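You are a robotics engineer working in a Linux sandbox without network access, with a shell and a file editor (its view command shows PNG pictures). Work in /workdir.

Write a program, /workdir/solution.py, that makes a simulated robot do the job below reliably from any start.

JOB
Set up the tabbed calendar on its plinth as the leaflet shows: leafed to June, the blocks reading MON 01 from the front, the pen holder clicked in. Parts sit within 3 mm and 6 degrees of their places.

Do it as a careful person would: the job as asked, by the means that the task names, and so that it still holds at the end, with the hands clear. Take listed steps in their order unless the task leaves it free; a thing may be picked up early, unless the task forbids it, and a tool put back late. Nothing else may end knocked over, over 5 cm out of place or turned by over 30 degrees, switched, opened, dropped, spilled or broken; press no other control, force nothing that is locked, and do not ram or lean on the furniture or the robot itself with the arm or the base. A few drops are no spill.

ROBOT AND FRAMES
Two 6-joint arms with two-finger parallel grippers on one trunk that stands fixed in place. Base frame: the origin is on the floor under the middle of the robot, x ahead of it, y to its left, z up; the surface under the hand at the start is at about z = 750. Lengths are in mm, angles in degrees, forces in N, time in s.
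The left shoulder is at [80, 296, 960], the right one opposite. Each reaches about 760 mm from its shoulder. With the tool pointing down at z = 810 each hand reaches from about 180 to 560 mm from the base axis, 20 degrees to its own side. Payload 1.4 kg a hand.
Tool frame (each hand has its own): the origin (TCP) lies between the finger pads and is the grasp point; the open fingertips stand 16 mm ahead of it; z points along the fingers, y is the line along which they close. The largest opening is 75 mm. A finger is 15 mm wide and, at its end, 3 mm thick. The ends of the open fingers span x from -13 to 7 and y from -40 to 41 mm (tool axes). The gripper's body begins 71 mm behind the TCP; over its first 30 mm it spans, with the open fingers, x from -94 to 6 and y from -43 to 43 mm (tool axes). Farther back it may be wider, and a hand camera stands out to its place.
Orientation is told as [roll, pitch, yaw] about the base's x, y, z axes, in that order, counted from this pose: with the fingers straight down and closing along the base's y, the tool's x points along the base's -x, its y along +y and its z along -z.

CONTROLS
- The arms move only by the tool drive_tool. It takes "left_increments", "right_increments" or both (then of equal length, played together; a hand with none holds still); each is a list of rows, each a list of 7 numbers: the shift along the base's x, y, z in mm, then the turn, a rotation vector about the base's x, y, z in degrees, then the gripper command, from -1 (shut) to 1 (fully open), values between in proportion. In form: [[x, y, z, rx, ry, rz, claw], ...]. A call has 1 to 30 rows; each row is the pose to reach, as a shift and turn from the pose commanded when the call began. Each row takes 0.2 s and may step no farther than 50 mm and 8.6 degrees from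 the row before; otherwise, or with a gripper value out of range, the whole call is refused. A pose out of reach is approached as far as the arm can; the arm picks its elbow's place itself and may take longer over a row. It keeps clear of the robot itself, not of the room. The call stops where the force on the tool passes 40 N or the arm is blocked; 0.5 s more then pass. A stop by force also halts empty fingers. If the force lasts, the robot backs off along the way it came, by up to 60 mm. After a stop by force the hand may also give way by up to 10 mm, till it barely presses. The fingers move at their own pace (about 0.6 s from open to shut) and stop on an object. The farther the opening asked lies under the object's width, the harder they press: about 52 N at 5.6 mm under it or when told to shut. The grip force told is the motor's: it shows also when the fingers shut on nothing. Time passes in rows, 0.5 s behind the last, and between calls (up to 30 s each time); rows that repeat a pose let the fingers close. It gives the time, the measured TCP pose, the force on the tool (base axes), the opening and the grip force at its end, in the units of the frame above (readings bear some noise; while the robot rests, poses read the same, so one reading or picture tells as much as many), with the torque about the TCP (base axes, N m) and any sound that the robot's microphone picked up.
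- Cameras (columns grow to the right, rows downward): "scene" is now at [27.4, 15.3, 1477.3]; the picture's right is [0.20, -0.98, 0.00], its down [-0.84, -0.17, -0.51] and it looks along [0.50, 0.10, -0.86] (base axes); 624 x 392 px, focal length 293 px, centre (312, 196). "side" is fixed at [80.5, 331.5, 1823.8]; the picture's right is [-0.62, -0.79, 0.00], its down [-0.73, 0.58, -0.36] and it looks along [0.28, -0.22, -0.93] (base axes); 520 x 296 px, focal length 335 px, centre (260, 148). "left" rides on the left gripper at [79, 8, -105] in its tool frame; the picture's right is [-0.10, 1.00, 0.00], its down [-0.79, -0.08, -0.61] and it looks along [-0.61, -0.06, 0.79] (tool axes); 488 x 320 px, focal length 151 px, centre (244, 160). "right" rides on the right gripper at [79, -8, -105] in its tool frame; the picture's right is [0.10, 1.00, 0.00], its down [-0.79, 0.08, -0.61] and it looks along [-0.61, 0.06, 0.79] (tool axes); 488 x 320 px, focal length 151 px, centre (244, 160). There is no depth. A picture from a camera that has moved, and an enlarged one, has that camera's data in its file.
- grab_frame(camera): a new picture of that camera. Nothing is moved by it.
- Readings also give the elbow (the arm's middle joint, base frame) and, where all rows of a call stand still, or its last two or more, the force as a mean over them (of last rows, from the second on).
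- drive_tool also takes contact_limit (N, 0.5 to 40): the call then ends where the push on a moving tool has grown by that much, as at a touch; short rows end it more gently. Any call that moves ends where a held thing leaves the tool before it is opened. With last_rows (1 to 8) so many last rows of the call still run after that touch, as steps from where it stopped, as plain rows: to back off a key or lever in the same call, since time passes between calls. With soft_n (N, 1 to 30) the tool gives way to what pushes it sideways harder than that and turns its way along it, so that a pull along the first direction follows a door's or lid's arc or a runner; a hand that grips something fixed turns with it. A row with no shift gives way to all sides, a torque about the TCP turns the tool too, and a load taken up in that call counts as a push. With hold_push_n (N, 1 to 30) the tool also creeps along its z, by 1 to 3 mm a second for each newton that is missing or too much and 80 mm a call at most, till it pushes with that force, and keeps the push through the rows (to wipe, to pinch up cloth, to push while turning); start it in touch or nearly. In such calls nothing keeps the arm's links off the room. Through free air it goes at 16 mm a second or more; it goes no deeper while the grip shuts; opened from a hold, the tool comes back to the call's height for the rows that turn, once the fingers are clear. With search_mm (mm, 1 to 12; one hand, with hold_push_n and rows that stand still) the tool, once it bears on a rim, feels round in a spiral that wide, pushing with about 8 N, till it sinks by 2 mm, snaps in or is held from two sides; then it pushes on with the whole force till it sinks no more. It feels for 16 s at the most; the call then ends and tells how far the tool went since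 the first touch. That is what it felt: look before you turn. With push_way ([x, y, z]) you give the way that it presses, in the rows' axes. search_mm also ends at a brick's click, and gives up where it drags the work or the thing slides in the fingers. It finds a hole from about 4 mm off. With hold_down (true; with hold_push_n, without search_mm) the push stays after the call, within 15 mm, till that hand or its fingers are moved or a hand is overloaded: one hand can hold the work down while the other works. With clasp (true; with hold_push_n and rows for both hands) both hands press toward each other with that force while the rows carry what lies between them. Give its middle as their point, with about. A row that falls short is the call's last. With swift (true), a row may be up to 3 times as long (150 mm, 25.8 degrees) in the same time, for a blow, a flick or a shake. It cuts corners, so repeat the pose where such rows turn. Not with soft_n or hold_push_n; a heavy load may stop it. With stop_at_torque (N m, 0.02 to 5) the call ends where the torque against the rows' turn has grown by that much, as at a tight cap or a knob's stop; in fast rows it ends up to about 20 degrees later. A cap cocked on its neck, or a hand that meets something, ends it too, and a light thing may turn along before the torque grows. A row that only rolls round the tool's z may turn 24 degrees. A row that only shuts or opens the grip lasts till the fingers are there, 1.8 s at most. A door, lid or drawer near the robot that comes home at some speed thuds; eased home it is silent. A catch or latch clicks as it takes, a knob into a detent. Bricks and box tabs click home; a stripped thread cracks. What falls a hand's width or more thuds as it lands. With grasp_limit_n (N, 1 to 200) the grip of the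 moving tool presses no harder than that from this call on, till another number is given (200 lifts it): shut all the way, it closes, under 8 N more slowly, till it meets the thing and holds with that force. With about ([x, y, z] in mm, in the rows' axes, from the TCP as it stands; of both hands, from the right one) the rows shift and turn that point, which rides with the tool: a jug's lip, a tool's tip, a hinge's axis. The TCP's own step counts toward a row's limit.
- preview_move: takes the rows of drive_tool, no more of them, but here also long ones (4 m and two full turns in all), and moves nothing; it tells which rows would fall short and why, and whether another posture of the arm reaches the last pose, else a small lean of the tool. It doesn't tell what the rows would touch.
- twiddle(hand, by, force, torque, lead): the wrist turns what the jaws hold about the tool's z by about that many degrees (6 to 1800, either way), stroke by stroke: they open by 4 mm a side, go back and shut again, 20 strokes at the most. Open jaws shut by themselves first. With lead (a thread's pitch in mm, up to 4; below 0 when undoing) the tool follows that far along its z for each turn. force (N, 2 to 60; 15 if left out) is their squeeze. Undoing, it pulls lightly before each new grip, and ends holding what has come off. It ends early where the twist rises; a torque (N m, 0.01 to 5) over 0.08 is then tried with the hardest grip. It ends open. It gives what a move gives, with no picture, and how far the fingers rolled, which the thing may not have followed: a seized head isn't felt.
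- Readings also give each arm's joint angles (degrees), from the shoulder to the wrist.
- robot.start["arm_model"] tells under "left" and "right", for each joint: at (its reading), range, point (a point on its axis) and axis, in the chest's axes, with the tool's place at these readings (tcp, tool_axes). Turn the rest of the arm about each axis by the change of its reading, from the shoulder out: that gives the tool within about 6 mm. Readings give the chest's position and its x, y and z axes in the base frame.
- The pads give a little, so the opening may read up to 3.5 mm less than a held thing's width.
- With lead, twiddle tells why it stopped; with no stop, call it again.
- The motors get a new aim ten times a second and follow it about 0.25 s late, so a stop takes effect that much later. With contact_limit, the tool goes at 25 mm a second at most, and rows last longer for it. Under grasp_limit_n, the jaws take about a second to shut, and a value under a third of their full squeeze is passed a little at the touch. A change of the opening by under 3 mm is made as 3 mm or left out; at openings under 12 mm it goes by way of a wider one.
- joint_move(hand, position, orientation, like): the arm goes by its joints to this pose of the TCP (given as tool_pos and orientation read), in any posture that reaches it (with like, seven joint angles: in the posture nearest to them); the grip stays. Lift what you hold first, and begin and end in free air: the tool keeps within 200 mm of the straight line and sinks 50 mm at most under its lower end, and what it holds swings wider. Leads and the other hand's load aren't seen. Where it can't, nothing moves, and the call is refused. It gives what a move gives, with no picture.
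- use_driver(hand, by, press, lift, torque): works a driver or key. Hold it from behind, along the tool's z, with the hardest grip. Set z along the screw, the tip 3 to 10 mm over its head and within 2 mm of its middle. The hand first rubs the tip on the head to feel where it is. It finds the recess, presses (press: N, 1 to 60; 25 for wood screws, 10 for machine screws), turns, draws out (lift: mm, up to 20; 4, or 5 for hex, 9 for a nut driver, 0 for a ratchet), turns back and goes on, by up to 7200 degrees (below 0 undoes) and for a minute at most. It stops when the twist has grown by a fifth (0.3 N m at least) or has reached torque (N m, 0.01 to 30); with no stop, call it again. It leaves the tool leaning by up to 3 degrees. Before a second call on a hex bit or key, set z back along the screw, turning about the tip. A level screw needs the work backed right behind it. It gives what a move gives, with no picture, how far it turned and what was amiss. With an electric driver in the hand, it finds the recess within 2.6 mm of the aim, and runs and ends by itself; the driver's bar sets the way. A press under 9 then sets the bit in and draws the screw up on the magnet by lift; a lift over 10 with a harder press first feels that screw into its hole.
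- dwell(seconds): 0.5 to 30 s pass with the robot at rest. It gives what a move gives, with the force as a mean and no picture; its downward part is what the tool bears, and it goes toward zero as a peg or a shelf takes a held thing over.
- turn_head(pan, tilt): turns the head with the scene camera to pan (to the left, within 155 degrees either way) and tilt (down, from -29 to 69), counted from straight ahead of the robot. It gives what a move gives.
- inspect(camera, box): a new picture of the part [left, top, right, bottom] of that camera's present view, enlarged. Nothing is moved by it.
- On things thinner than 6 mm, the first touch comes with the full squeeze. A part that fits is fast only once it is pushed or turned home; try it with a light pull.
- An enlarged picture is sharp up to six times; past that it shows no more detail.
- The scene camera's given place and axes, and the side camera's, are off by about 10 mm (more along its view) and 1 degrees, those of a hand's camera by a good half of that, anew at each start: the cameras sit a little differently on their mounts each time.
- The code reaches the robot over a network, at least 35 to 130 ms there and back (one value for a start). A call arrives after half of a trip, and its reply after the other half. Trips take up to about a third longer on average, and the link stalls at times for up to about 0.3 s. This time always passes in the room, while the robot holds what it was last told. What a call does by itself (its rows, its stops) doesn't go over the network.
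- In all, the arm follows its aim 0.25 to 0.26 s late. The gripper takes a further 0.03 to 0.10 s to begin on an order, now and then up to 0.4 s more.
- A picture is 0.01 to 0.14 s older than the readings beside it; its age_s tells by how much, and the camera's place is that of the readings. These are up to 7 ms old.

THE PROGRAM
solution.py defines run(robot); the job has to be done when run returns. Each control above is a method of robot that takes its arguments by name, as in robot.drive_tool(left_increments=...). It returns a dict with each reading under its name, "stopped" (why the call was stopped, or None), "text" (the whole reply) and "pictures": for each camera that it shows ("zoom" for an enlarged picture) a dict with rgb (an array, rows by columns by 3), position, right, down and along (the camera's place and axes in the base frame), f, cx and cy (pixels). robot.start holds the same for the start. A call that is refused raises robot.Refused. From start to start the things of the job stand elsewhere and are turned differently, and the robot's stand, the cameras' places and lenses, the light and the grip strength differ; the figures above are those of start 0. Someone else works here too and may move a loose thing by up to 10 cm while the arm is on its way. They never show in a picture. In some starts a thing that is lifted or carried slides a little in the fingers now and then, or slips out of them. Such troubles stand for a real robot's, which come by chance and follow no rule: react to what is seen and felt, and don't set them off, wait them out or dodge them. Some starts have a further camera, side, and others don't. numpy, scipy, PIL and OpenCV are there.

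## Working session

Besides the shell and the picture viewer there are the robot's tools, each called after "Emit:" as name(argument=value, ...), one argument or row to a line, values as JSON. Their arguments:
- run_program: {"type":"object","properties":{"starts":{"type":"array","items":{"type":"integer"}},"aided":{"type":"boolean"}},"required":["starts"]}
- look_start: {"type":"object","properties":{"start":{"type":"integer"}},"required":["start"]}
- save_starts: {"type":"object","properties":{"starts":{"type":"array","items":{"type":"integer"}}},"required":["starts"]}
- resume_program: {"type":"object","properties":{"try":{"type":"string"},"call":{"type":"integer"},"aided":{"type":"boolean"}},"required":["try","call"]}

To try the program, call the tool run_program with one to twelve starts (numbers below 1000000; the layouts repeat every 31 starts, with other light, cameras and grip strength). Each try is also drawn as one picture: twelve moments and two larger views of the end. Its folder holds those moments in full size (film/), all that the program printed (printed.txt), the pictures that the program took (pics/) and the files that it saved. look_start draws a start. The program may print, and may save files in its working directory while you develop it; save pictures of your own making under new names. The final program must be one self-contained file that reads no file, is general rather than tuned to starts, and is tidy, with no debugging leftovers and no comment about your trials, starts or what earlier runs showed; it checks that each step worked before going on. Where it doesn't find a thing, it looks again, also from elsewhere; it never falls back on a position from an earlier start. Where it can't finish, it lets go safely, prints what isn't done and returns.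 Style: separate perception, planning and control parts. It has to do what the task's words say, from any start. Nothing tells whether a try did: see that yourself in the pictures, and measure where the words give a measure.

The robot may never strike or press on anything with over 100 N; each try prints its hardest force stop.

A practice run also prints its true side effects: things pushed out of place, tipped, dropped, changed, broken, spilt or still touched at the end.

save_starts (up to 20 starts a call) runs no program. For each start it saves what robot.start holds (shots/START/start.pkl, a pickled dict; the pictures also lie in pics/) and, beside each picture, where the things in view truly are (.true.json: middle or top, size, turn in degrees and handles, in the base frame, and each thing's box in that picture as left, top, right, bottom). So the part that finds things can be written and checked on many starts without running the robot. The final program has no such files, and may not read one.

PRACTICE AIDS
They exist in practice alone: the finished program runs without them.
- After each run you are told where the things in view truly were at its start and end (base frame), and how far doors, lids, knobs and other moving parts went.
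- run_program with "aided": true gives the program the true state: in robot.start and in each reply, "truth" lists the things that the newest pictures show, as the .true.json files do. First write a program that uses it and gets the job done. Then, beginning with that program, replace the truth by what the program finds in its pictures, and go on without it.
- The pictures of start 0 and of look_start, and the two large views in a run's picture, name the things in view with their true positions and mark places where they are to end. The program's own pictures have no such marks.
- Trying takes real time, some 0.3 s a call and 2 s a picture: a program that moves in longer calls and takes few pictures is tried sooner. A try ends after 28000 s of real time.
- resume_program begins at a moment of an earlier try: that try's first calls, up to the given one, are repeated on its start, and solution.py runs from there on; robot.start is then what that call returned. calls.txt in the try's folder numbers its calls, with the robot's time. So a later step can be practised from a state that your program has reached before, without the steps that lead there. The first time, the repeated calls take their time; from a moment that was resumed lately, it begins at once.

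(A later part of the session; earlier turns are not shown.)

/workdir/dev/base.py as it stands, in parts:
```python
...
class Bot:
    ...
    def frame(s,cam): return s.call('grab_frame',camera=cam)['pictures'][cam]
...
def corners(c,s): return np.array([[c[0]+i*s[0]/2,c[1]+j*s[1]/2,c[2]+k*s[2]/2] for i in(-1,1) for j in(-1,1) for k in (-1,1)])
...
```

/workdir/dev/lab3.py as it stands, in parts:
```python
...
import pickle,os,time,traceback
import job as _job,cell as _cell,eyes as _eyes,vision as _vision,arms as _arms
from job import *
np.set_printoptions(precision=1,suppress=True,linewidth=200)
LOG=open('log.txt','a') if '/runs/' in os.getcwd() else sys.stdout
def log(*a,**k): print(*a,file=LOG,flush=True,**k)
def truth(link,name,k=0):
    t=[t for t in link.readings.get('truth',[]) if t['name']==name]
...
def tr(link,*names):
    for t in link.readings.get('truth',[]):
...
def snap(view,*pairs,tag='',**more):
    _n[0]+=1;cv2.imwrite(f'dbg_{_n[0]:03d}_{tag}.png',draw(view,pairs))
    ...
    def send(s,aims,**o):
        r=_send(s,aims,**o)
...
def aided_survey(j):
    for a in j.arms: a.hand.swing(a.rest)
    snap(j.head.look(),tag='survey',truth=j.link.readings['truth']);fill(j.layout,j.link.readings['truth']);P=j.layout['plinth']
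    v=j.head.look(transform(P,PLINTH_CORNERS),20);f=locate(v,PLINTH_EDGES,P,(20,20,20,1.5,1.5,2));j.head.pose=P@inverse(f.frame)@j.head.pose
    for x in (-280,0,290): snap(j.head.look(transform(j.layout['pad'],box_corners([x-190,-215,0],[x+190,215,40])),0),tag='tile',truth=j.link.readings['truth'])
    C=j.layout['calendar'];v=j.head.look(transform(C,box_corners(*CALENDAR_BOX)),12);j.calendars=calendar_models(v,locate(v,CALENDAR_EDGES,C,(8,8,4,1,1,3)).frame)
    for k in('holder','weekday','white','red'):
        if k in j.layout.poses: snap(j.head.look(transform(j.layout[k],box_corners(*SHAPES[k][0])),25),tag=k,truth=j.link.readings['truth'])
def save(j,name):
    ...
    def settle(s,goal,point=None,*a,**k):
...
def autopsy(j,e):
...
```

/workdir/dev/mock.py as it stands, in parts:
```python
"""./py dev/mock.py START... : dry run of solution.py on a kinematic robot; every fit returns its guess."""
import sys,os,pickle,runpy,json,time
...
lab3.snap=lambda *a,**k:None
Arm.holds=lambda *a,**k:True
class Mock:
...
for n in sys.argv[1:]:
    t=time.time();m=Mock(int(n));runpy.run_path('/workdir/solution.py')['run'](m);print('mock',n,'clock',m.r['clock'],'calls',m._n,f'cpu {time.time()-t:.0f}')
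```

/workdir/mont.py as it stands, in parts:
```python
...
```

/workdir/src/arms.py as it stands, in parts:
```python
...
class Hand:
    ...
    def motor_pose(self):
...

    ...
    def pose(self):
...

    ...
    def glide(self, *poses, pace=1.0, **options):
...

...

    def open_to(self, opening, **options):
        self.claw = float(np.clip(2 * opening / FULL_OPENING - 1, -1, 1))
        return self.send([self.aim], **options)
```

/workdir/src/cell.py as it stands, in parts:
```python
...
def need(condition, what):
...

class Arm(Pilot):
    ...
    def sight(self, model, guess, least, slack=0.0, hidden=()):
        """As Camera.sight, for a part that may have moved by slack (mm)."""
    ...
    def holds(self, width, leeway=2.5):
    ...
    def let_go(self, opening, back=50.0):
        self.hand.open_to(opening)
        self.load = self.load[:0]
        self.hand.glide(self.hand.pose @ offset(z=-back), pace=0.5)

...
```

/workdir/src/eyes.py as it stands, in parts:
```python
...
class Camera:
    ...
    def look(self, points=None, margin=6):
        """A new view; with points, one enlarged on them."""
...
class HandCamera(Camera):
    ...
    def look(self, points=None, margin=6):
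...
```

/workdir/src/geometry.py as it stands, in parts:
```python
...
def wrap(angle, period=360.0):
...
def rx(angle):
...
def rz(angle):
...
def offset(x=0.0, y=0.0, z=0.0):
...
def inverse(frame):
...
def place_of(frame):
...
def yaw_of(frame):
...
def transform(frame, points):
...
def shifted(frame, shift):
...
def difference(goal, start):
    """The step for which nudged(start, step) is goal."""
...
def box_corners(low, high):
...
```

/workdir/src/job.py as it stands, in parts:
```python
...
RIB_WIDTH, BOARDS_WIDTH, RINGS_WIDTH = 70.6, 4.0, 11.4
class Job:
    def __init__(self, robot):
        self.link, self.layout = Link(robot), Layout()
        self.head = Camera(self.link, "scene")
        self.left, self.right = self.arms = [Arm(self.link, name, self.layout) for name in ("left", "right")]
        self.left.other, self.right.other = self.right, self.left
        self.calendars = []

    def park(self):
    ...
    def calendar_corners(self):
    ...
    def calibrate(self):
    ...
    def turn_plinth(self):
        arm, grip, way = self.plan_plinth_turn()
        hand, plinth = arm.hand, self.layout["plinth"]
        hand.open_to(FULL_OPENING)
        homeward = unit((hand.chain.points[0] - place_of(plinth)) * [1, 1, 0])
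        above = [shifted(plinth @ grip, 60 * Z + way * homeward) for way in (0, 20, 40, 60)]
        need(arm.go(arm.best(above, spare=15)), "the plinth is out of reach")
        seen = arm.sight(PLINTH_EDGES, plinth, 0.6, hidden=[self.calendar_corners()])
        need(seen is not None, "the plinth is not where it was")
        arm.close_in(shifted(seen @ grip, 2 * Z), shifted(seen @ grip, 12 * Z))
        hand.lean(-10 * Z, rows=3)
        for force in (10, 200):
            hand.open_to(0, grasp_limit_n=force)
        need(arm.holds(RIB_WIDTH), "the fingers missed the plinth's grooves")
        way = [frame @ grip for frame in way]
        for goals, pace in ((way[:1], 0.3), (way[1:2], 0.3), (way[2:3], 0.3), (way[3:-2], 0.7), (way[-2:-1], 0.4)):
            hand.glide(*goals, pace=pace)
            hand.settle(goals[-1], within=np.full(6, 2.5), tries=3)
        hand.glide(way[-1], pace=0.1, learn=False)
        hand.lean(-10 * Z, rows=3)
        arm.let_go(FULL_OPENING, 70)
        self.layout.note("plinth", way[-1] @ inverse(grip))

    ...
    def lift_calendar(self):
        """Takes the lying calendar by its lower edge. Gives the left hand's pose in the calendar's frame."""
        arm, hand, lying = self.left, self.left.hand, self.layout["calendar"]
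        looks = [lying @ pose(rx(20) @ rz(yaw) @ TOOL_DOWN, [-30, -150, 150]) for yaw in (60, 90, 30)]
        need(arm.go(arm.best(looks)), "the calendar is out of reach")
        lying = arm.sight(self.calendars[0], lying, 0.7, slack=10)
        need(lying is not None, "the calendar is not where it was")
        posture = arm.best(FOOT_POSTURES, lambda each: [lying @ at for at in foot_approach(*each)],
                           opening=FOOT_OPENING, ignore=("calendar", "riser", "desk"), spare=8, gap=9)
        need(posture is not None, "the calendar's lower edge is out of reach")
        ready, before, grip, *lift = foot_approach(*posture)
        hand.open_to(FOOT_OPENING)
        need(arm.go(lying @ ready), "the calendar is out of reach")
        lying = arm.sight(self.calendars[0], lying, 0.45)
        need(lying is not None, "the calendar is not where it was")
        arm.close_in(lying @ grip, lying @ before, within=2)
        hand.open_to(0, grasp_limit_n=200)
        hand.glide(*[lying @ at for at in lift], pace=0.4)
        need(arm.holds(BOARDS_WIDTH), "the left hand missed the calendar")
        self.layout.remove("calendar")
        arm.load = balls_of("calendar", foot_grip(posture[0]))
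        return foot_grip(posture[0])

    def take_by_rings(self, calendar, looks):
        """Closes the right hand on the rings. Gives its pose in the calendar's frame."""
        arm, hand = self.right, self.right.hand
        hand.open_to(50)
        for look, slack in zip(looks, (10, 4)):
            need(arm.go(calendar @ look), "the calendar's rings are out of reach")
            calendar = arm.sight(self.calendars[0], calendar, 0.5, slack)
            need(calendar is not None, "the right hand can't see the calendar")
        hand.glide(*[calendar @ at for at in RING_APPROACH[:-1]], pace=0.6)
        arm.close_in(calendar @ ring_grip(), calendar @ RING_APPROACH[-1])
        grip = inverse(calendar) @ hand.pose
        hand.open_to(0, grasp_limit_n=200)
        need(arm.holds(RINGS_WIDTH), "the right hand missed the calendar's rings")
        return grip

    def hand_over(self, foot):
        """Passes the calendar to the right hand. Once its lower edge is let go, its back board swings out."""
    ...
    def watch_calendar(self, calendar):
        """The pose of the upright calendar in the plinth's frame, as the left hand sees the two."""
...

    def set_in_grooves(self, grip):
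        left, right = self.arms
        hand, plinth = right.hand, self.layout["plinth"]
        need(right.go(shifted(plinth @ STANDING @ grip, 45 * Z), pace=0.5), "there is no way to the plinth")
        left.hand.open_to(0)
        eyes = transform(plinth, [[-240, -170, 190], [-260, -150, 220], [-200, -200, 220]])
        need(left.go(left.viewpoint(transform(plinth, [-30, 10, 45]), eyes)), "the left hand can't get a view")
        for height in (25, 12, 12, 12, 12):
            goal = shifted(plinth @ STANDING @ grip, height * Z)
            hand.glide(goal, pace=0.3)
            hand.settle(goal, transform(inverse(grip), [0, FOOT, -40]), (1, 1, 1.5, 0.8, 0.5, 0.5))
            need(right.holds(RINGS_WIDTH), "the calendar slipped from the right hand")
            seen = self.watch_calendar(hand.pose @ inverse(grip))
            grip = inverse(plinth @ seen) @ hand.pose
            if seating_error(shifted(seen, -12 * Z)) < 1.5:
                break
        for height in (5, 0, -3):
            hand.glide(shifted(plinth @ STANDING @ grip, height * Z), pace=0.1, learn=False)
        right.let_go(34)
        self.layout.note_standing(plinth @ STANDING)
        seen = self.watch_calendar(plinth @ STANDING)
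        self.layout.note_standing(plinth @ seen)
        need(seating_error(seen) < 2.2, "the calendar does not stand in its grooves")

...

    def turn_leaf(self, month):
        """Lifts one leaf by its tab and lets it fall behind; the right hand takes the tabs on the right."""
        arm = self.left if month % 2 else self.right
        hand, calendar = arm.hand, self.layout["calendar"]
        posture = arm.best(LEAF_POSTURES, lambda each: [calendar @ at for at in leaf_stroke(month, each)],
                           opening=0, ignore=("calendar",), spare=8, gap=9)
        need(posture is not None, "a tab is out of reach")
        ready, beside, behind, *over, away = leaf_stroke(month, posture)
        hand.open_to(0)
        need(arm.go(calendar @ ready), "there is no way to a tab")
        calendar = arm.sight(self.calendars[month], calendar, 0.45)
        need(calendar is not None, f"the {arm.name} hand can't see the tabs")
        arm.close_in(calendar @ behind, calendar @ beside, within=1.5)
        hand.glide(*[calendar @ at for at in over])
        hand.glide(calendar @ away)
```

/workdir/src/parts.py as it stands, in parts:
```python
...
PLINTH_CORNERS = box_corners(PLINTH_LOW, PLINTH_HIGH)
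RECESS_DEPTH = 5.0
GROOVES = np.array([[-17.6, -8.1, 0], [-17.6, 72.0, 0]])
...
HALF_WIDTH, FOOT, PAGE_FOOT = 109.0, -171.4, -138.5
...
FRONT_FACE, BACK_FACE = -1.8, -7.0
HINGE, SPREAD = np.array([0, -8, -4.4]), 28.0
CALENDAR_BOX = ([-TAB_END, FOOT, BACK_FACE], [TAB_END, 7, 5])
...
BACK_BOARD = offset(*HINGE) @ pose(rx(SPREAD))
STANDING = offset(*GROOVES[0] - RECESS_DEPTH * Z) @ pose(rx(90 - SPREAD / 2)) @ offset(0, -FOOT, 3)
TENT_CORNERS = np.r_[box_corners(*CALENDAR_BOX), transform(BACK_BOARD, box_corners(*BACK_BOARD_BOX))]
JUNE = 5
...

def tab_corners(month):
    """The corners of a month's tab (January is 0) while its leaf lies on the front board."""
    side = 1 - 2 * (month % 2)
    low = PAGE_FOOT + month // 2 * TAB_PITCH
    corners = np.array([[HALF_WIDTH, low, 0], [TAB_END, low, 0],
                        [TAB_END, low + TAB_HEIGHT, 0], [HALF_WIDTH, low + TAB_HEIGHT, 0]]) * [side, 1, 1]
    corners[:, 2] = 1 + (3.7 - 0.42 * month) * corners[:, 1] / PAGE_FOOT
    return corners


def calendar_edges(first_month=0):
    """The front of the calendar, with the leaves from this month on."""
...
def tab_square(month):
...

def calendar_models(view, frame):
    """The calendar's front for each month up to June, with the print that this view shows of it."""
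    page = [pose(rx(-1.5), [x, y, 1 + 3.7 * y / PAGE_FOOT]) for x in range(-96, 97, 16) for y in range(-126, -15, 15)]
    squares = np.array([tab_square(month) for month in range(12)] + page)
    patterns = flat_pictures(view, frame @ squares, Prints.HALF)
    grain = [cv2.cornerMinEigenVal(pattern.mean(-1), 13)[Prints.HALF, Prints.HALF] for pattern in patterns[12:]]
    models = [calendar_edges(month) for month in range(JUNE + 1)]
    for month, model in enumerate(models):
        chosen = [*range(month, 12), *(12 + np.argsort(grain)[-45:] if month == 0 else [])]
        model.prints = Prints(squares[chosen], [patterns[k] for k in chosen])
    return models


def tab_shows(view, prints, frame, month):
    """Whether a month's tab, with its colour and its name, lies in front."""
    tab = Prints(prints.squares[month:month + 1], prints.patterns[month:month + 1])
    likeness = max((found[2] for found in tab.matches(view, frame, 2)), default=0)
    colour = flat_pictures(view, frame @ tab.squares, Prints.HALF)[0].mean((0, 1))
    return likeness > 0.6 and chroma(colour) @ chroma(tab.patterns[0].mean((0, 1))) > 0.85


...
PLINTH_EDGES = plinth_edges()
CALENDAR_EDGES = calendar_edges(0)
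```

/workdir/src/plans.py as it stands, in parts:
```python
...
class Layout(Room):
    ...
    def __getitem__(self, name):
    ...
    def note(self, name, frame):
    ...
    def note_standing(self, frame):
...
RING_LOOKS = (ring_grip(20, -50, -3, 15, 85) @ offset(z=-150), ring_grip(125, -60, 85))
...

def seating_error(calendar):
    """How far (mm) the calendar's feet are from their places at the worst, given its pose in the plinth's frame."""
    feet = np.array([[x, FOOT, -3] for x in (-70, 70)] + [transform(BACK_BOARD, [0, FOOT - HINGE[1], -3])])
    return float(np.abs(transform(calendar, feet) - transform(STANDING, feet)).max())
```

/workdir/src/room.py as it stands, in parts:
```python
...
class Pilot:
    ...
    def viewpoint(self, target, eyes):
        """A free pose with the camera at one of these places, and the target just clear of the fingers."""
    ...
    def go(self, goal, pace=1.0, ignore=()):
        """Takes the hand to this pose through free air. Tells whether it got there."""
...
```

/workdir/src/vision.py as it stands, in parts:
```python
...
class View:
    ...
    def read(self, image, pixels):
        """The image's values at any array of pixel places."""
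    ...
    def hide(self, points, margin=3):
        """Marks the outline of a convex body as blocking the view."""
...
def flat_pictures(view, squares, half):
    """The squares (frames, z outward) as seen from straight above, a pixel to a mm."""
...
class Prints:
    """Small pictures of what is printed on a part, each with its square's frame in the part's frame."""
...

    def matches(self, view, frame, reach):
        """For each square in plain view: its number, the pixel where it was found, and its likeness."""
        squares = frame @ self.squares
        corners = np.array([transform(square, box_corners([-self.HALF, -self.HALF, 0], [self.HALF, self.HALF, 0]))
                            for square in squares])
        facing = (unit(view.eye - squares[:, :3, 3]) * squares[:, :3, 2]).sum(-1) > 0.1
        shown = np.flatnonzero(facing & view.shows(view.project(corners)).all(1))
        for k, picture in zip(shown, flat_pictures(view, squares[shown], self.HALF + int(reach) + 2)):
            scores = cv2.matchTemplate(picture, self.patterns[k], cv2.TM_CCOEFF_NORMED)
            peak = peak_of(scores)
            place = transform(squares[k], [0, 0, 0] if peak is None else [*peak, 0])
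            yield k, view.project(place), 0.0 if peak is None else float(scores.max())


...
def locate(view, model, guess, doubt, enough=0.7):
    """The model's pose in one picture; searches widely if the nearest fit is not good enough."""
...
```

View /tmp/a.png

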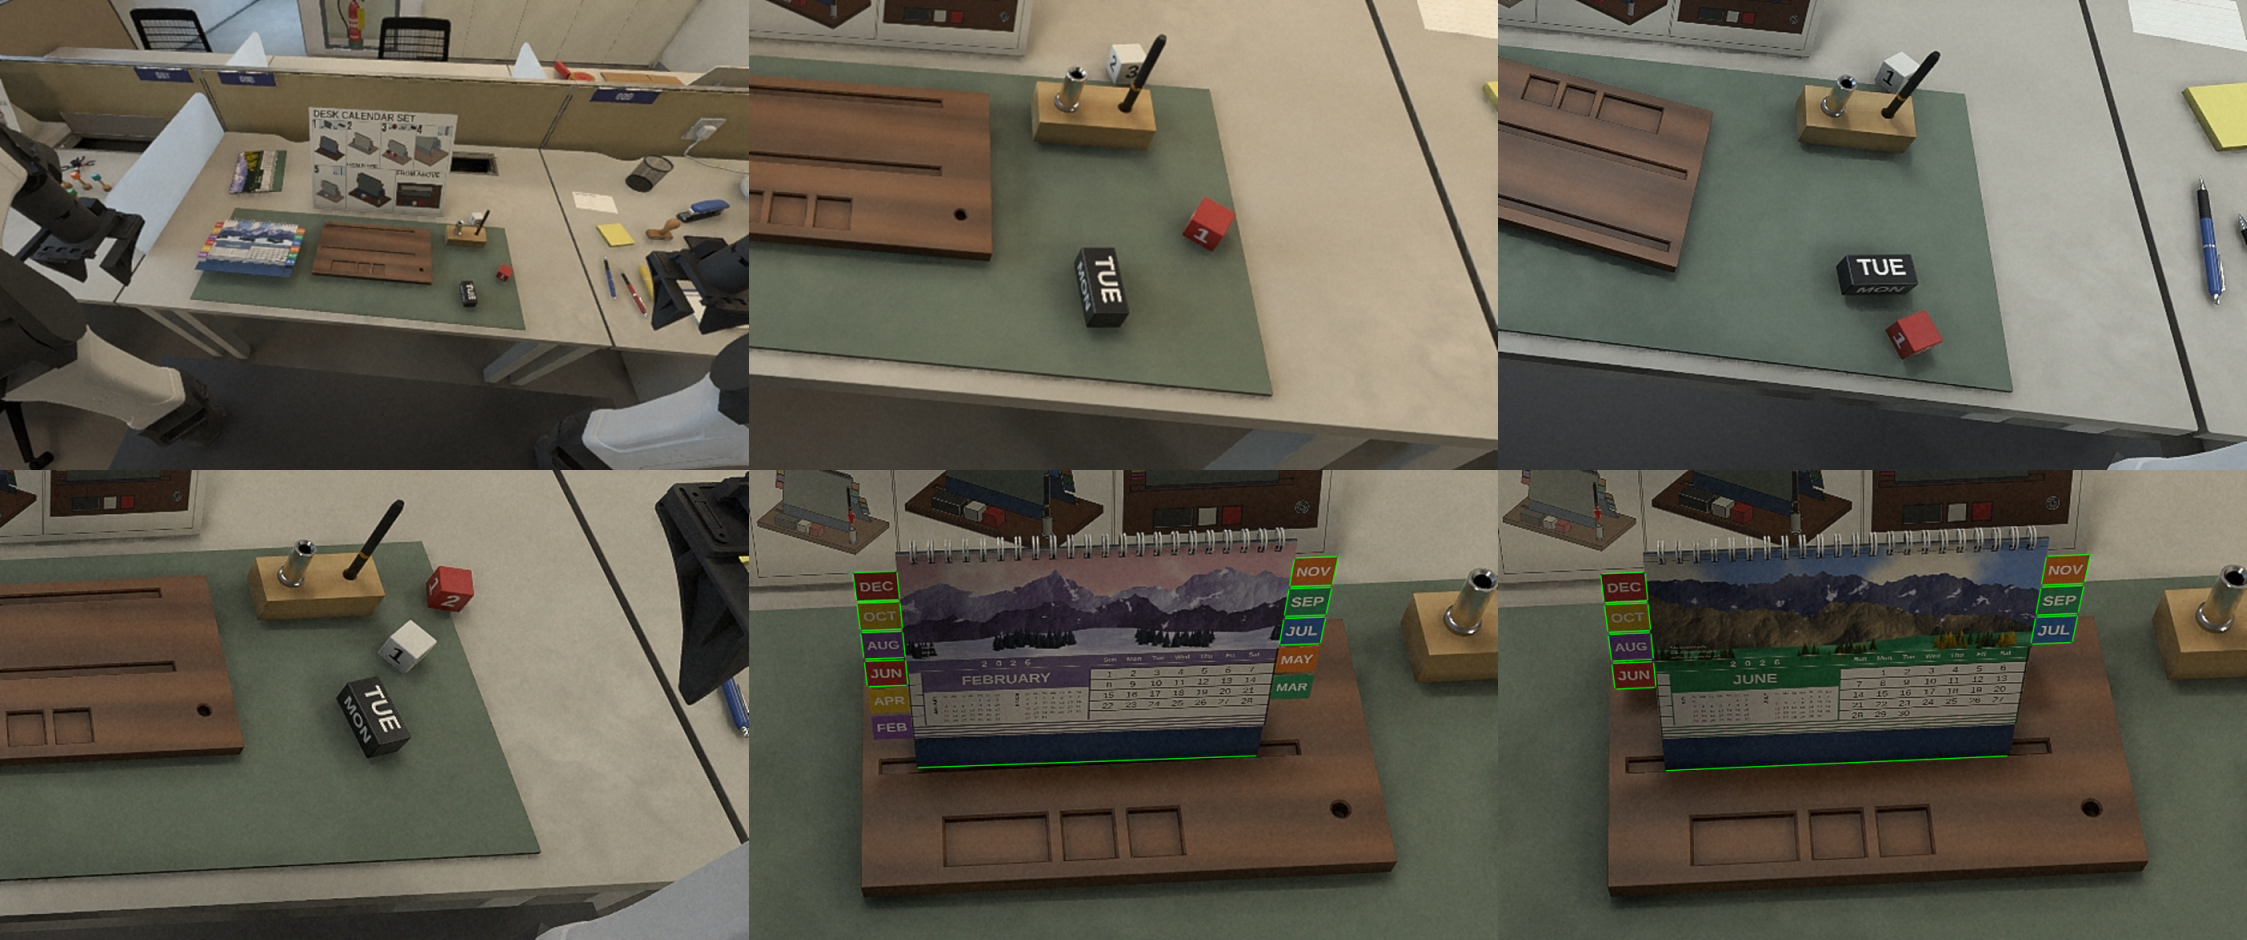

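```bash
cd /workdir && python3 -c "import cv2,PIL;print(cv2.__version__,PIL.__version__)"; python3 mont.py /tmp/a.png 3 1.3 runs/003_start0/pics/011_zoom.png runs/003_start0/pics/015_zoom.png runs/003_start0/pics/008_zoom.png runs/034_start13/dbg_007* runs/002_start0/pics/002_zoom.png runs/002_start0/pics/003_zoom.png; ls runs/011_start1/pics | tr '\n' ' '
```

```text
4.12.0 12.3.0
000_left.json 000_left.png 000_right.json 000_right.png 000_scene.json 000_scene.png 000_side.json 000_side.png 002_zoom.json 002_zoom.png 004_zoom.json 004_zoom.png 073_left.json 073_left.png 074_zoom.json 074_zoom.png 076_left.json 076_left.png 077_zoom.json 077_zoom.png 080_left.json 080_left.png 081_zoom.json 081_zoom.png 083_left.json 083_left.png 084_zoom.json 084_zoom.png 086_left.json 086_left.png 087_zoom.json 087_zoom.png 090_left.json 090_left.png 091_zoom.json 091_zoom.png 095_right.json 095_right.png 096_zoom.json 096_zoom.png 098_right.json 098_right.png 099_zoom.json 099_zoom.png 101_right.json 101_right.png 102_zoom.json 102_zoom.png 103_zoom.json 103_zoom.png 107_right.json 107_right.png 108_zoom.json 108_zoom.png 109_zoom.json 109_zoom.png 110_zoom.json 110_zoom.png 112_right.json 112_right.png 113_zoom.json 113_zoom.png 114_zoom.json 114_zoom.png 115_zoom.json 115_zoom.png 118_right.json 118_right.png 119_zoom.json 119_zoom.png 120_zoom.json 120_zoom.png 121_zoom.json 121_zoom.png 
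```

View /tmp/a.png

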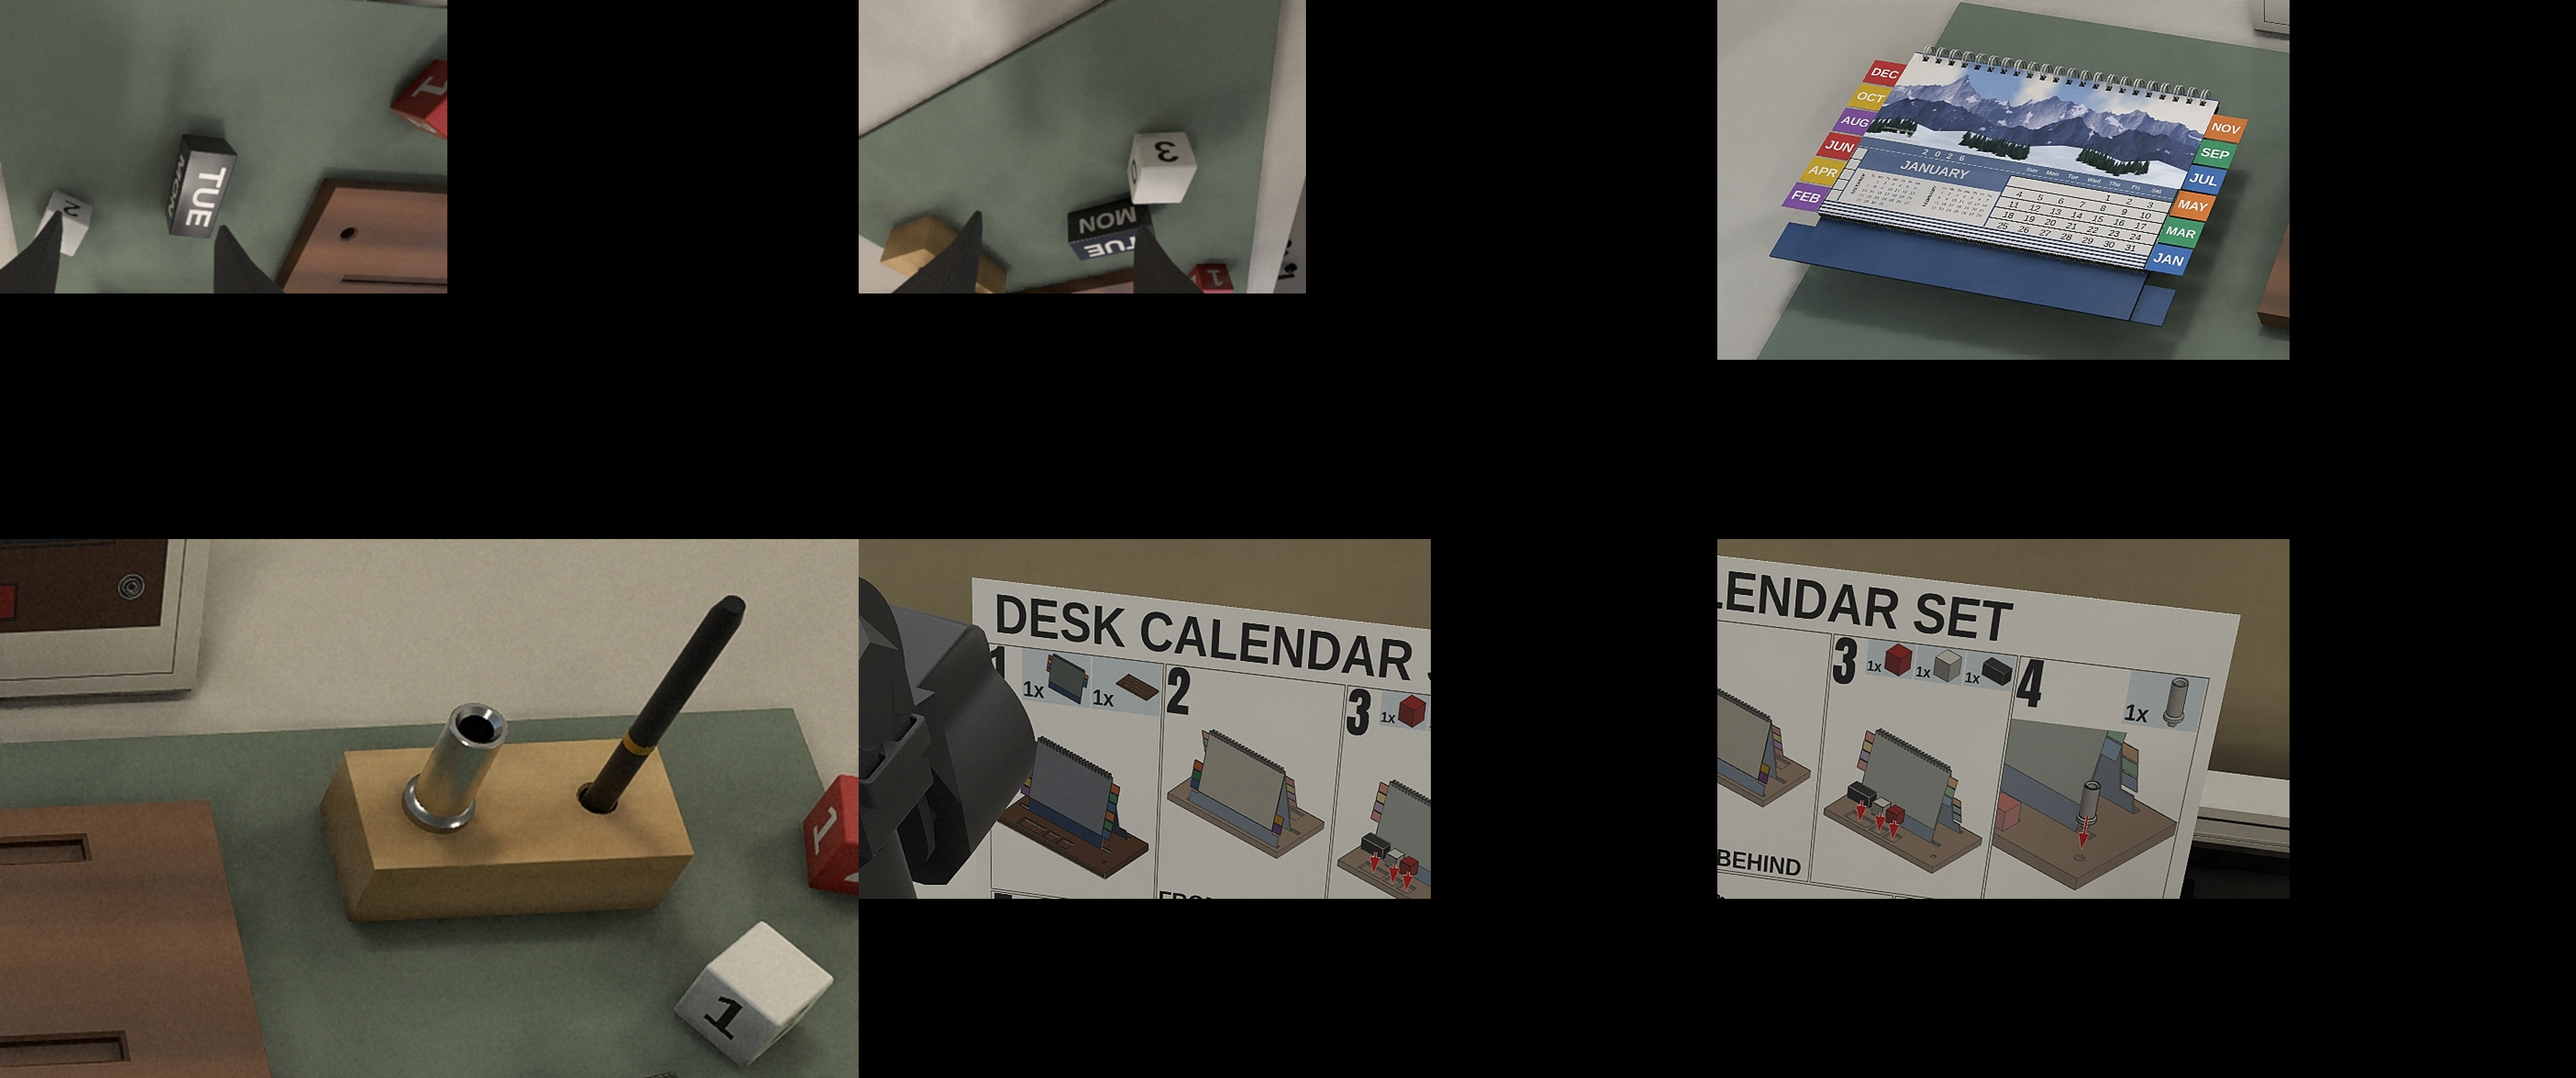

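```bash
cd /workdir && python3 - <<'E'
s=open('src/arms.py').read()
s=s.replace('''    def open_to(self''','''    def relax(self):
        """Commands the hand to where it is, so that it does not spring away when it lets go."""
        self.leads = np.array([-self.DEAD_BAND, self.DEAD_BAND])
        return self.send([self.motor_pose()])

    def open_to(self''')
open('src/arms.py','w').write(s)
s=open('src/cell.py').read()
s=s.replace('''        self.hand.open_to(opening)
        self.load''','''        self.hand.relax()
        self.hand.open_to(opening)
        self.load''')
open('src/cell.py','w').write(s)

s=open('src/parts.py').read()
s=s.replace("HINGE, SPREAD = np.array([0, -8, -4.4]), 28.0","HINGE, SPREAD = np.array([0, -8, -4.4]), 27.7")
s=s.replace("STANDING = offset(*GROOVES[0] - RECESS_DEPTH * Z)","STANDING = offset(*GROOVES[0] - [0, 0.2, RECESS_DEPTH])")
a=s.index('def calendar_models');b=s.index('def tab_shows')
s=s[:a]+'''def printed_calendar(view, frame, month):
    """The calendar's front at this month, with the print that a view shows of its tabs and its page."""
    tabs = [tab_square(each) for each in range(month, 12)]
    page = [pose(rx(-1.5), [x, y, page_height(month, y)]) for x in range(-96, 97, 16) for y in range(-126, -15, 15)]
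    squares = np.array(tabs + page)
    patterns = flat_pictures(view, frame @ squares, Prints.HALF)
    grain = [cv2.cornerMinEigenVal(pattern.mean(-1), 13)[Prints.HALF, Prints.HALF] for pattern in patterns[len(tabs):]]
    chosen = [*range(len(tabs)), *len(tabs) + np.argsort(grain)[-45:]]
    model = calendar_edges(month)
    model.prints = Prints(squares[chosen], [patterns[k] for k in chosen])
    return model


'''+s[b:]
s=s.replace('''def tab_corners(month):''','''def page_height(month, y):
    return 1 + (3.7 - 0.42 * month) * y / PAGE_FOOT


def tab_corners(month):''').replace("corners[:, 2] = 1 + (3.7 - 0.42 * month) * corners[:, 1] / PAGE_FOOT","corners[:, 2] = page_height(month, corners[:, 1])")
s=s.replace('''    tab = Prints(prints.squares[month:month + 1], prints.patterns[month:month + 1])
''','''    tab = prints[month:month + 1]
''')
open('src/parts.py','w').write(s)
s=open('src/vision.py').read()
s=s.replace('''    def matches(self''','''    def __getitem__(self, span):
        return Prints(self.squares[span], self.patterns[span])

    def matches(self''')
open('src/vision.py','w').write(s)

s=open('src/plans.py').read()
a=s.index('def seating_error')
s=s[:a]+'''CALENDAR_FEET = np.array([[x, FOOT, -3] for x in (-70, 70)] + [transform(BACK_BOARD, [0, FOOT - HINGE[1], -3])])
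CALENDAR_WAIST = np.array([[x, FOOT / 2, 0] for x in (-50, 50)])


def seating_error(calendar, points=CALENDAR_FEET):
    """How far (mm) these points of the calendar are from their places, given its pose in the plinth's frame."""
    return float(np.linalg.norm(transform(calendar, points) - transform(STANDING, points), axis=1).max())


def in_grooves(calendar):
    return bool((np.abs(transform(calendar, CALENDAR_FEET) - transform(STANDING, CALENDAR_FEET)) < [7, 6, 2.6]).all())
'''
open('src/plans.py','w').write(s)

s=open('src/job.py').read()
s=s.replace("        self.calendars = []\n","        self.front, self.tabs, self.month = None, None, 0\n")
s=s.replace("self.calendars[0], lying","self.front, lying").replace("self.calendars[0], calendar","self.front, calendar").replace("self.calendars[month], calendar","self.front, calendar")
s=s.replace('''            hand.glide(*goals, pace=pace)
            hand.settle(goals[-1], within=np.full(6, 2.5), tries=3)
''','''            hand.glide(*goals, pace=pace)
            need(arm.holds(RIB_WIDTH), "the plinth slipped from the fingers")
            hand.settle(goals[-1], within=np.full(6, 2.5), tries=3)
''')
a=s.index('    def set_in_grooves');b=s.index('    def turn_leaf')
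s=s[:a]+'''    def set_in_grooves(self, grip, height):
        """Lowers the calendar from this height while the left hand watches it, and lets it go."""
        left, right = self.arms
        hand, plinth = right.hand, self.layout["plinth"]
        left.hand.open_to(0)
        eyes = transform(plinth, [[-240, -170, 190], [-260, -150, 220], [-200, -200, 220]])
        need(left.go(left.viewpoint(transform(plinth, [-30, 10, 45]), eyes)), "the left hand can't get a view")
        for _ in range(8):
            goal = shifted(plinth @ STANDING @ grip, height * Z)
            hand.glide(goal, pace=0.2)
            hand.settle(goal, transform(inverse(grip), [0, FOOT, -40]), (0.8, 0.8, 1.5, 0.8, 0.5, 0.5), tries=5)
            need(right.holds(RINGS_WIDTH), "the calendar slipped from the right hand")
            seen = self.watch_calendar(hand.pose @ inverse(grip))
            grip = inverse(plinth @ seen) @ hand.pose
            lowered = shifted(seen, -height * Z)
            if height == 3 and seating_error(lowered, CALENDAR_WAIST) < 1.6 and in_grooves(lowered):
                break
            height = 3 if height <= 12 and seating_error(lowered) < 3 else 12
        hand.glide(shifted(plinth @ STANDING @ grip, -1.5 * Z), pace=0.08, learn=False)
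        right.let_go(34)
        self.layout.note_standing(plinth @ STANDING)

    def stand_calendar(self):
        grip = self.hand_over(self.lift_calendar())
        above = shifted(self.layout["plinth"] @ STANDING @ grip, 45 * Z)
        need(self.right.go(above, pace=0.5), "there is no way to the plinth")
        self.set_in_grooves(grip, 25)

    def seat_calendar_anew(self):
        calendar = self.layout["calendar"]
        height = 3 if in_grooves(inverse(self.layout["plinth"]) @ calendar) else 12
        grip = self.take_by_rings(calendar, RING_LOOKS[1:])
        if height > 3:
            self.right.hand.glide(shifted(self.right.hand.pose, height * Z), pace=0.2)
        self.set_in_grooves(grip, height)

    def inspect_calendar(self):
        """Measures the standing calendar and its plinth, and reads the month off the first tab in front.

        Gives the calendar's pose in the plinth's frame.
        """
        self.park()
        plinth, calendar = self.layout["plinth"], self.layout["calendar"]
        view = self.head.look(np.r_[transform(plinth, PLINTH_CORNERS), transform(calendar, TENT_CORNERS)], 10)
        model = calendar_edges(JUNE)
        model.prints = self.tabs[JUNE:]
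        front = locate(view, model, calendar, (6, 6, 2, 2, 2, 3)).frame
        in_front = [month for month in range(12) if tab_shows(view, self.tabs, front, month)]
        need(len(in_front) > 3, "the calendar is not to be seen on its plinth")
        if in_front[0] != self.month:
            self.month, self.front = in_front[0], printed_calendar(view, front, in_front[0])
        view.hide(transform(front, TENT_CORNERS))
        base = locate(view, PLINTH_EDGES, plinth, (5, 5, 0.3, 0.1, 0.1, 2))
        need(base.support > 0.5, "the plinth is not where it was")
        self.layout.note("plinth", base.frame)
        self.layout.note_standing(front)
        return inverse(base.frame) @ front

    # ---- step 2: leafing ----

'''+s[b:]
open('src/job.py','w').write(s)
s=open('dev/lab3.py').read()
s=s.replace("j.calendars=calendar_models(v,locate(v,CALENDAR_EDGES,C,(8,8,4,1,1,3)).frame)","j.front=printed_calendar(v,locate(v,CALENDAR_EDGES,C,(8,8,4,1,1,3)).frame,0);j.tabs=j.front.prints[:12]")
open('dev/lab3.py','w').write(s)
s=open('dev/mock.py').read()
s=s.replace("Arm.holds=","import job\njob.tab_shows=lambda view,prints,frame,month: month>=getattr(job,'MONTH',0)\n_tl=Job.turn_leaf\ndef tl(s,m): _tl(s,m);job.MONTH=m+1\nJob.turn_leaf=tl\nArm.holds=").replace("    t=time.time();m=Mock","    job.MONTH=0;t=time.time();m=Mock")
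open('dev/mock.py','w').write(s)
E
cat > solution.py <<'E'
import sys; sys.path.insert(0,'/workdir/dev')
from lab3 import *
def insp(j):
    s=j.inspect_calendar();log('month',j.month,'waist',round(seating_error(s,CALENDAR_WAIST),1),in_grooves(s),transform(s,[0,-81.5,-1])-transform(STANDING,[0,-81.5,-1]),difference(s,STANDING)[3:]);tr(j.link,'tabbed cal');return s
def run(robot):
    j=Job(robot)
    try:
        aided_survey(j);j.calibrate();save(j,'calibrated')
        while abs(wrap(yaw_of(j.layout['plinth'])-yaw_of(j.layout['pad'])))>8:
            j.turn_plinth();j.park();j.layout.note('plinth',j.head.sight(PLINTH_EDGES,j.layout['plinth'],(8,8,.3,.1,.1,4),0.5,[j.calendar_corners()]));tr(j.link,'plinth');log(place_of(j.layout['plinth']),yaw_of(j.layout['plinth']));save(j,'turned')
        j.stand_calendar();save(j,'stood')
        for m in range(7):
            insp(j)
            if j.month>=5: break
            j.turn_leaf(j.month)
        j.seat_calendar_anew();insp(j);save(j,'leafed')
        a=j.right;a.hand.open_to(75)
        for k in('weekday','white','red','holder'):
            t=place_of(j.layout[k])+(40*Z if k=='holder' else 0)
            for az in (100,170,240,320):
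                g=a.viewpoint(t,[t+rz(az+d)@[r,0,h] for r,h in((120,110),(100,150)) for d in(0,20,-20)])
                if a.go(g): snap(a.camera.look(t+box_corners([-35,-35,-25],[35,35,25]),10),tag='data_'+k,truth=j.link.readings['truth'],name=k,guess=j.layout[k])
        j.park()
    except Trouble as e: autopsy(j,e)
E
./py dev/mock.py 0 15 3 13
```

```text
mock 0 clock 280.4 calls 187 cpu 14
mock 15 clock 297.4 calls 202 cpu 13
mock 3 clock 275.4 calls 182 cpu 16
mock 13 clock 275.4 calls 182 cpu 13
```

Emit:
run_program(
  starts=[0,15],
  aided=true,
)

```text
start 0: the program ran to its end; ended at 400 s after 270 calls; force stops 0; side effects: none; picture: runs/035_start0/film.png
truly, at the start (base frame, mm): calendar plinth middle [469.0, 116.0, 764.0], turned -90.0 degrees; date cube middle [420.0, -233.0, 770.0], turned 65.0 degrees; tabbed calendar middle [438.0, 453.0, 794.0], turned -90.0 degrees; weekday block middle [387.0, -141.0, 770.0], turned -3.0 degrees; date cube middle [323.0, -6.0, 770.0], turned -24.0 degrees; desk pen middle [540.0, -177.0, 827.0], turned -90.0 degrees; pen holder middle [541.0, -119.0, 807.0], turned -90.0 degrees; pen middle [440.0, -510.0, 755.0], turned -10.0 degrees; pen middle [400.0, -555.0, 755.0], turned 5.0 degrees; desk pad middle [441.0, 153.0, 752.0], turned -90.0 degrees; back board middle [426.0, 453.0, 792.0], turned to -0.0 degrees (shut 0.0, open 28.0); highlighter middle [420.0, -605.0, 759.0], turned -4.0 degrees; tabbed january leaf middle [447.0, 451.0, 798.0], turned to -0.0 degrees (shut 0.0, open 329.0); tabbed march leaf middle [447.0, 451.0, 798.0], turned to -0.0 degrees (shut 0.0, open 329.0); tabbed may leaf middle [447.0, 451.0, 797.0], turned to -0.0 degrees (shut 0.0, open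 329.0); tabbed july leaf middle [448.0, 451.0, 797.0], turned to -0.0 degrees (shut 0.0, open 329.0)
truly, at the end (base frame, mm): calendar plinth middle [472.0, 115.0, 764.0], turned -89.0 degrees; date cube middle [420.0, -233.0, 770.0], turned 65.0 degrees; tabbed calendar middle [488.0, 134.0, 861.0], turned -89.0 degrees; weekday block middle [387.0, -141.0, 770.0], turned -3.0 degrees; date cube middle [323.0, -6.0, 770.0], turned -24.0 degrees; desk pen middle [540.0, -177.0, 827.0], turned -90.0 degrees; pen holder middle [541.0, -119.0, 807.0], turned -90.0 degrees; memo block middle [466.0, 453.0, 773.0], turned -91.0 degrees; pen middle [400.0, -555.0, 755.0], turned 5.0 degrees; pen middle [440.0, -510.0, 755.0], turned -10.0 degrees; highlighter middle [420.0, -605.0, 759.0], turned -4.0 degrees; pad of post slips middle [370.0, -750.0, 754.0], turned -86.0 degrees; sticky notes middle [590.0, -580.0, 755.0], turned -78.0 degrees; tabbed june leaf middle [487.0, 136.0, 871.0], turned to -0.0 degrees (shut 0.0, open 329.0); tabbed august leaf middle [488.0, 136.0, 871.0], turned to -0.0 degrees (shut 0.0, open 329.0); tabbed october leaf middle [488.0, 136.0, 872.0], turned to -0.0 degrees (shut 0.0, open 329.0)
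truly, parts that move: back board turns from 0 (shut) to 28 (open) degrees: -0 at the start, -0 to 28 on the way, 16.8 at the end; tabbed january leaf turns from 0 (shut) to 329 (open) degrees: -0 at the start, -0 to 339.6 on the way, 339.6 at the end; tabbed march leaf turns from 0 (shut) to 329 (open) degrees: -0 at the start, -0 to 339.6 on the way, 339.6 at the end; tabbed may leaf turns from 0 (shut) to 329 (open) degrees: -0 at the start, -0 to 339.6 on the way, 339.6 at the end; tabbed july leaf turns from 0 (shut) to 329 (open) degrees: -0 at the start, -0 to -0 on the way, -0 at the end; tabbed february leaf turns from 0 (shut) to 329 (open) degrees: -0 at the start, -0 to 339.6 on the way, 339.6 at the end; tabbed april leaf turns from 0 (shut) to 329 (open) degrees: -0 at the start, -0 to 339.6 on the way, 339.6 at the end; tabbed june leaf turns from 0 (shut) to 329 (open) degrees: -0 at the start, -0 to -0 on the way, -0 at the end

start 15: the program ran to its end; ended at 436 s after 312 calls; force stops 0; side effects: none; picture: runs/035_start15/film.png
truly, at the start (base frame, mm): calendar plinth middle [443.0, -32.0, 764.0], turned -108.0 degrees; date cube middle [348.0, -393.0, 770.0], turned 172.0 degrees; tabbed calendar middle [426.0, 301.0, 794.0], turned -90.0 degrees; weekday block middle [363.0, -309.0, 770.0], turned -82.0 degrees; date cube middle [447.0, -275.0, 770.0], turned 163.0 degrees; desk pen middle [532.0, -328.0, 827.0], turned -90.0 degrees; pen holder middle [533.0, -270.0, 807.0], turned -90.0 degrees; desk pad middle [432.0, 2.0, 752.0], turned -90.0 degrees; back board middle [415.0, 301.0, 792.0], turned to -0.0 degrees (shut 0.0, open 28.0); tabbed january leaf middle [435.0, 300.0, 798.0], turned to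 -0.0 degrees (shut 0.0, open 329.0); tabbed march leaf middle [435.0, 300.0, 798.0], turned to -0.0 degrees (shut 0.0, open 329.0); tabbed may leaf middle [436.0, 300.0, 797.0], turned to -0.0 degrees (shut 0.0, open 329.0); tabbed july leaf middle [436.0, 300.0, 797.0], turned to -0.0 degrees (shut 0.0, open 329.0); tabbed september leaf middle [436.0, 300.0, 796.0], turned to -0.0 degrees (shut 0.0, open 329.0); tabbed november leaf middle [437.0, 300.0, 796.0], turned to -0.0 degrees (shut 0.0, open 329.0); tabbed february leaf middle [435.0, 303.0, 798.0], turned to -0.0 degrees (shut 0.0, open 329.0)
truly, at the end (base frame, mm): calendar plinth middle [460.0, -36.0, 764.0], turned -90.0 degrees; date cube middle [348.0, -393.0, 770.0], turned 172.0 degrees; tabbed calendar middle [474.0, -16.0, 861.0], turned -90.0 degrees; weekday block middle [363.0, -309.0, 770.0], turned -82.0 degrees; date cube middle [447.0, -275.0, 770.0], turned 163.0 degrees; desk pen middle [532.0, -328.0, 827.0], turned -90.0 degrees; pen holder middle [533.0, -270.0, 807.0], turned -90.0 degrees; memo block middle [456.0, 302.0, 773.0], turned -90.0 degrees; pen middle [440.0, -660.0, 755.0], turned -10.0 degrees; pen middle [400.0, -705.0, 755.0], turned 5.0 degrees; highlighter middle [420.0, -755.0, 759.0], turned -4.0 degrees; drilled block middle [533.0, -298.0, 772.0], turned -90.0 degrees
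truly, parts that move: back board turns from 0 (shut) to 28 (open) degrees: -0 at the start, -0 to 28 on the way, 22 at the end; tabbed january leaf turns from 0 (shut) to 329 (open) degrees: -0 at the start, -0 to 340.4 on the way, 334.7 at the end; tabbed march leaf turns from 0 (shut) to 329 (open) degrees: -0 at the start, -0 to 340.4 on the way, 334.7 at the end; tabbed may leaf turns from 0 (shut) to 329 (open) degrees: -0 at the start, -0 to 340.4 on the way, 334.7 at the end; tabbed july leaf turns from 0 (shut) to 329 (open) degrees: -0 at the start, -0 to -0 on the way, -0 at the end; tabbed september leaf turns from 0 (shut) to 329 (open) degrees: -0 at the start, -0 to -0 on the way, -0 at the end; tabbed november leaf turns from 0 (shut) to 329 (open) degrees: -0 at the start, -0 to -0 on the way, -0 at the end; tabbed february leaf turns from 0 (shut) to 329 (open) degrees: -0 at the start, -0 to 334.7 on the way, 334.7 at the end
```

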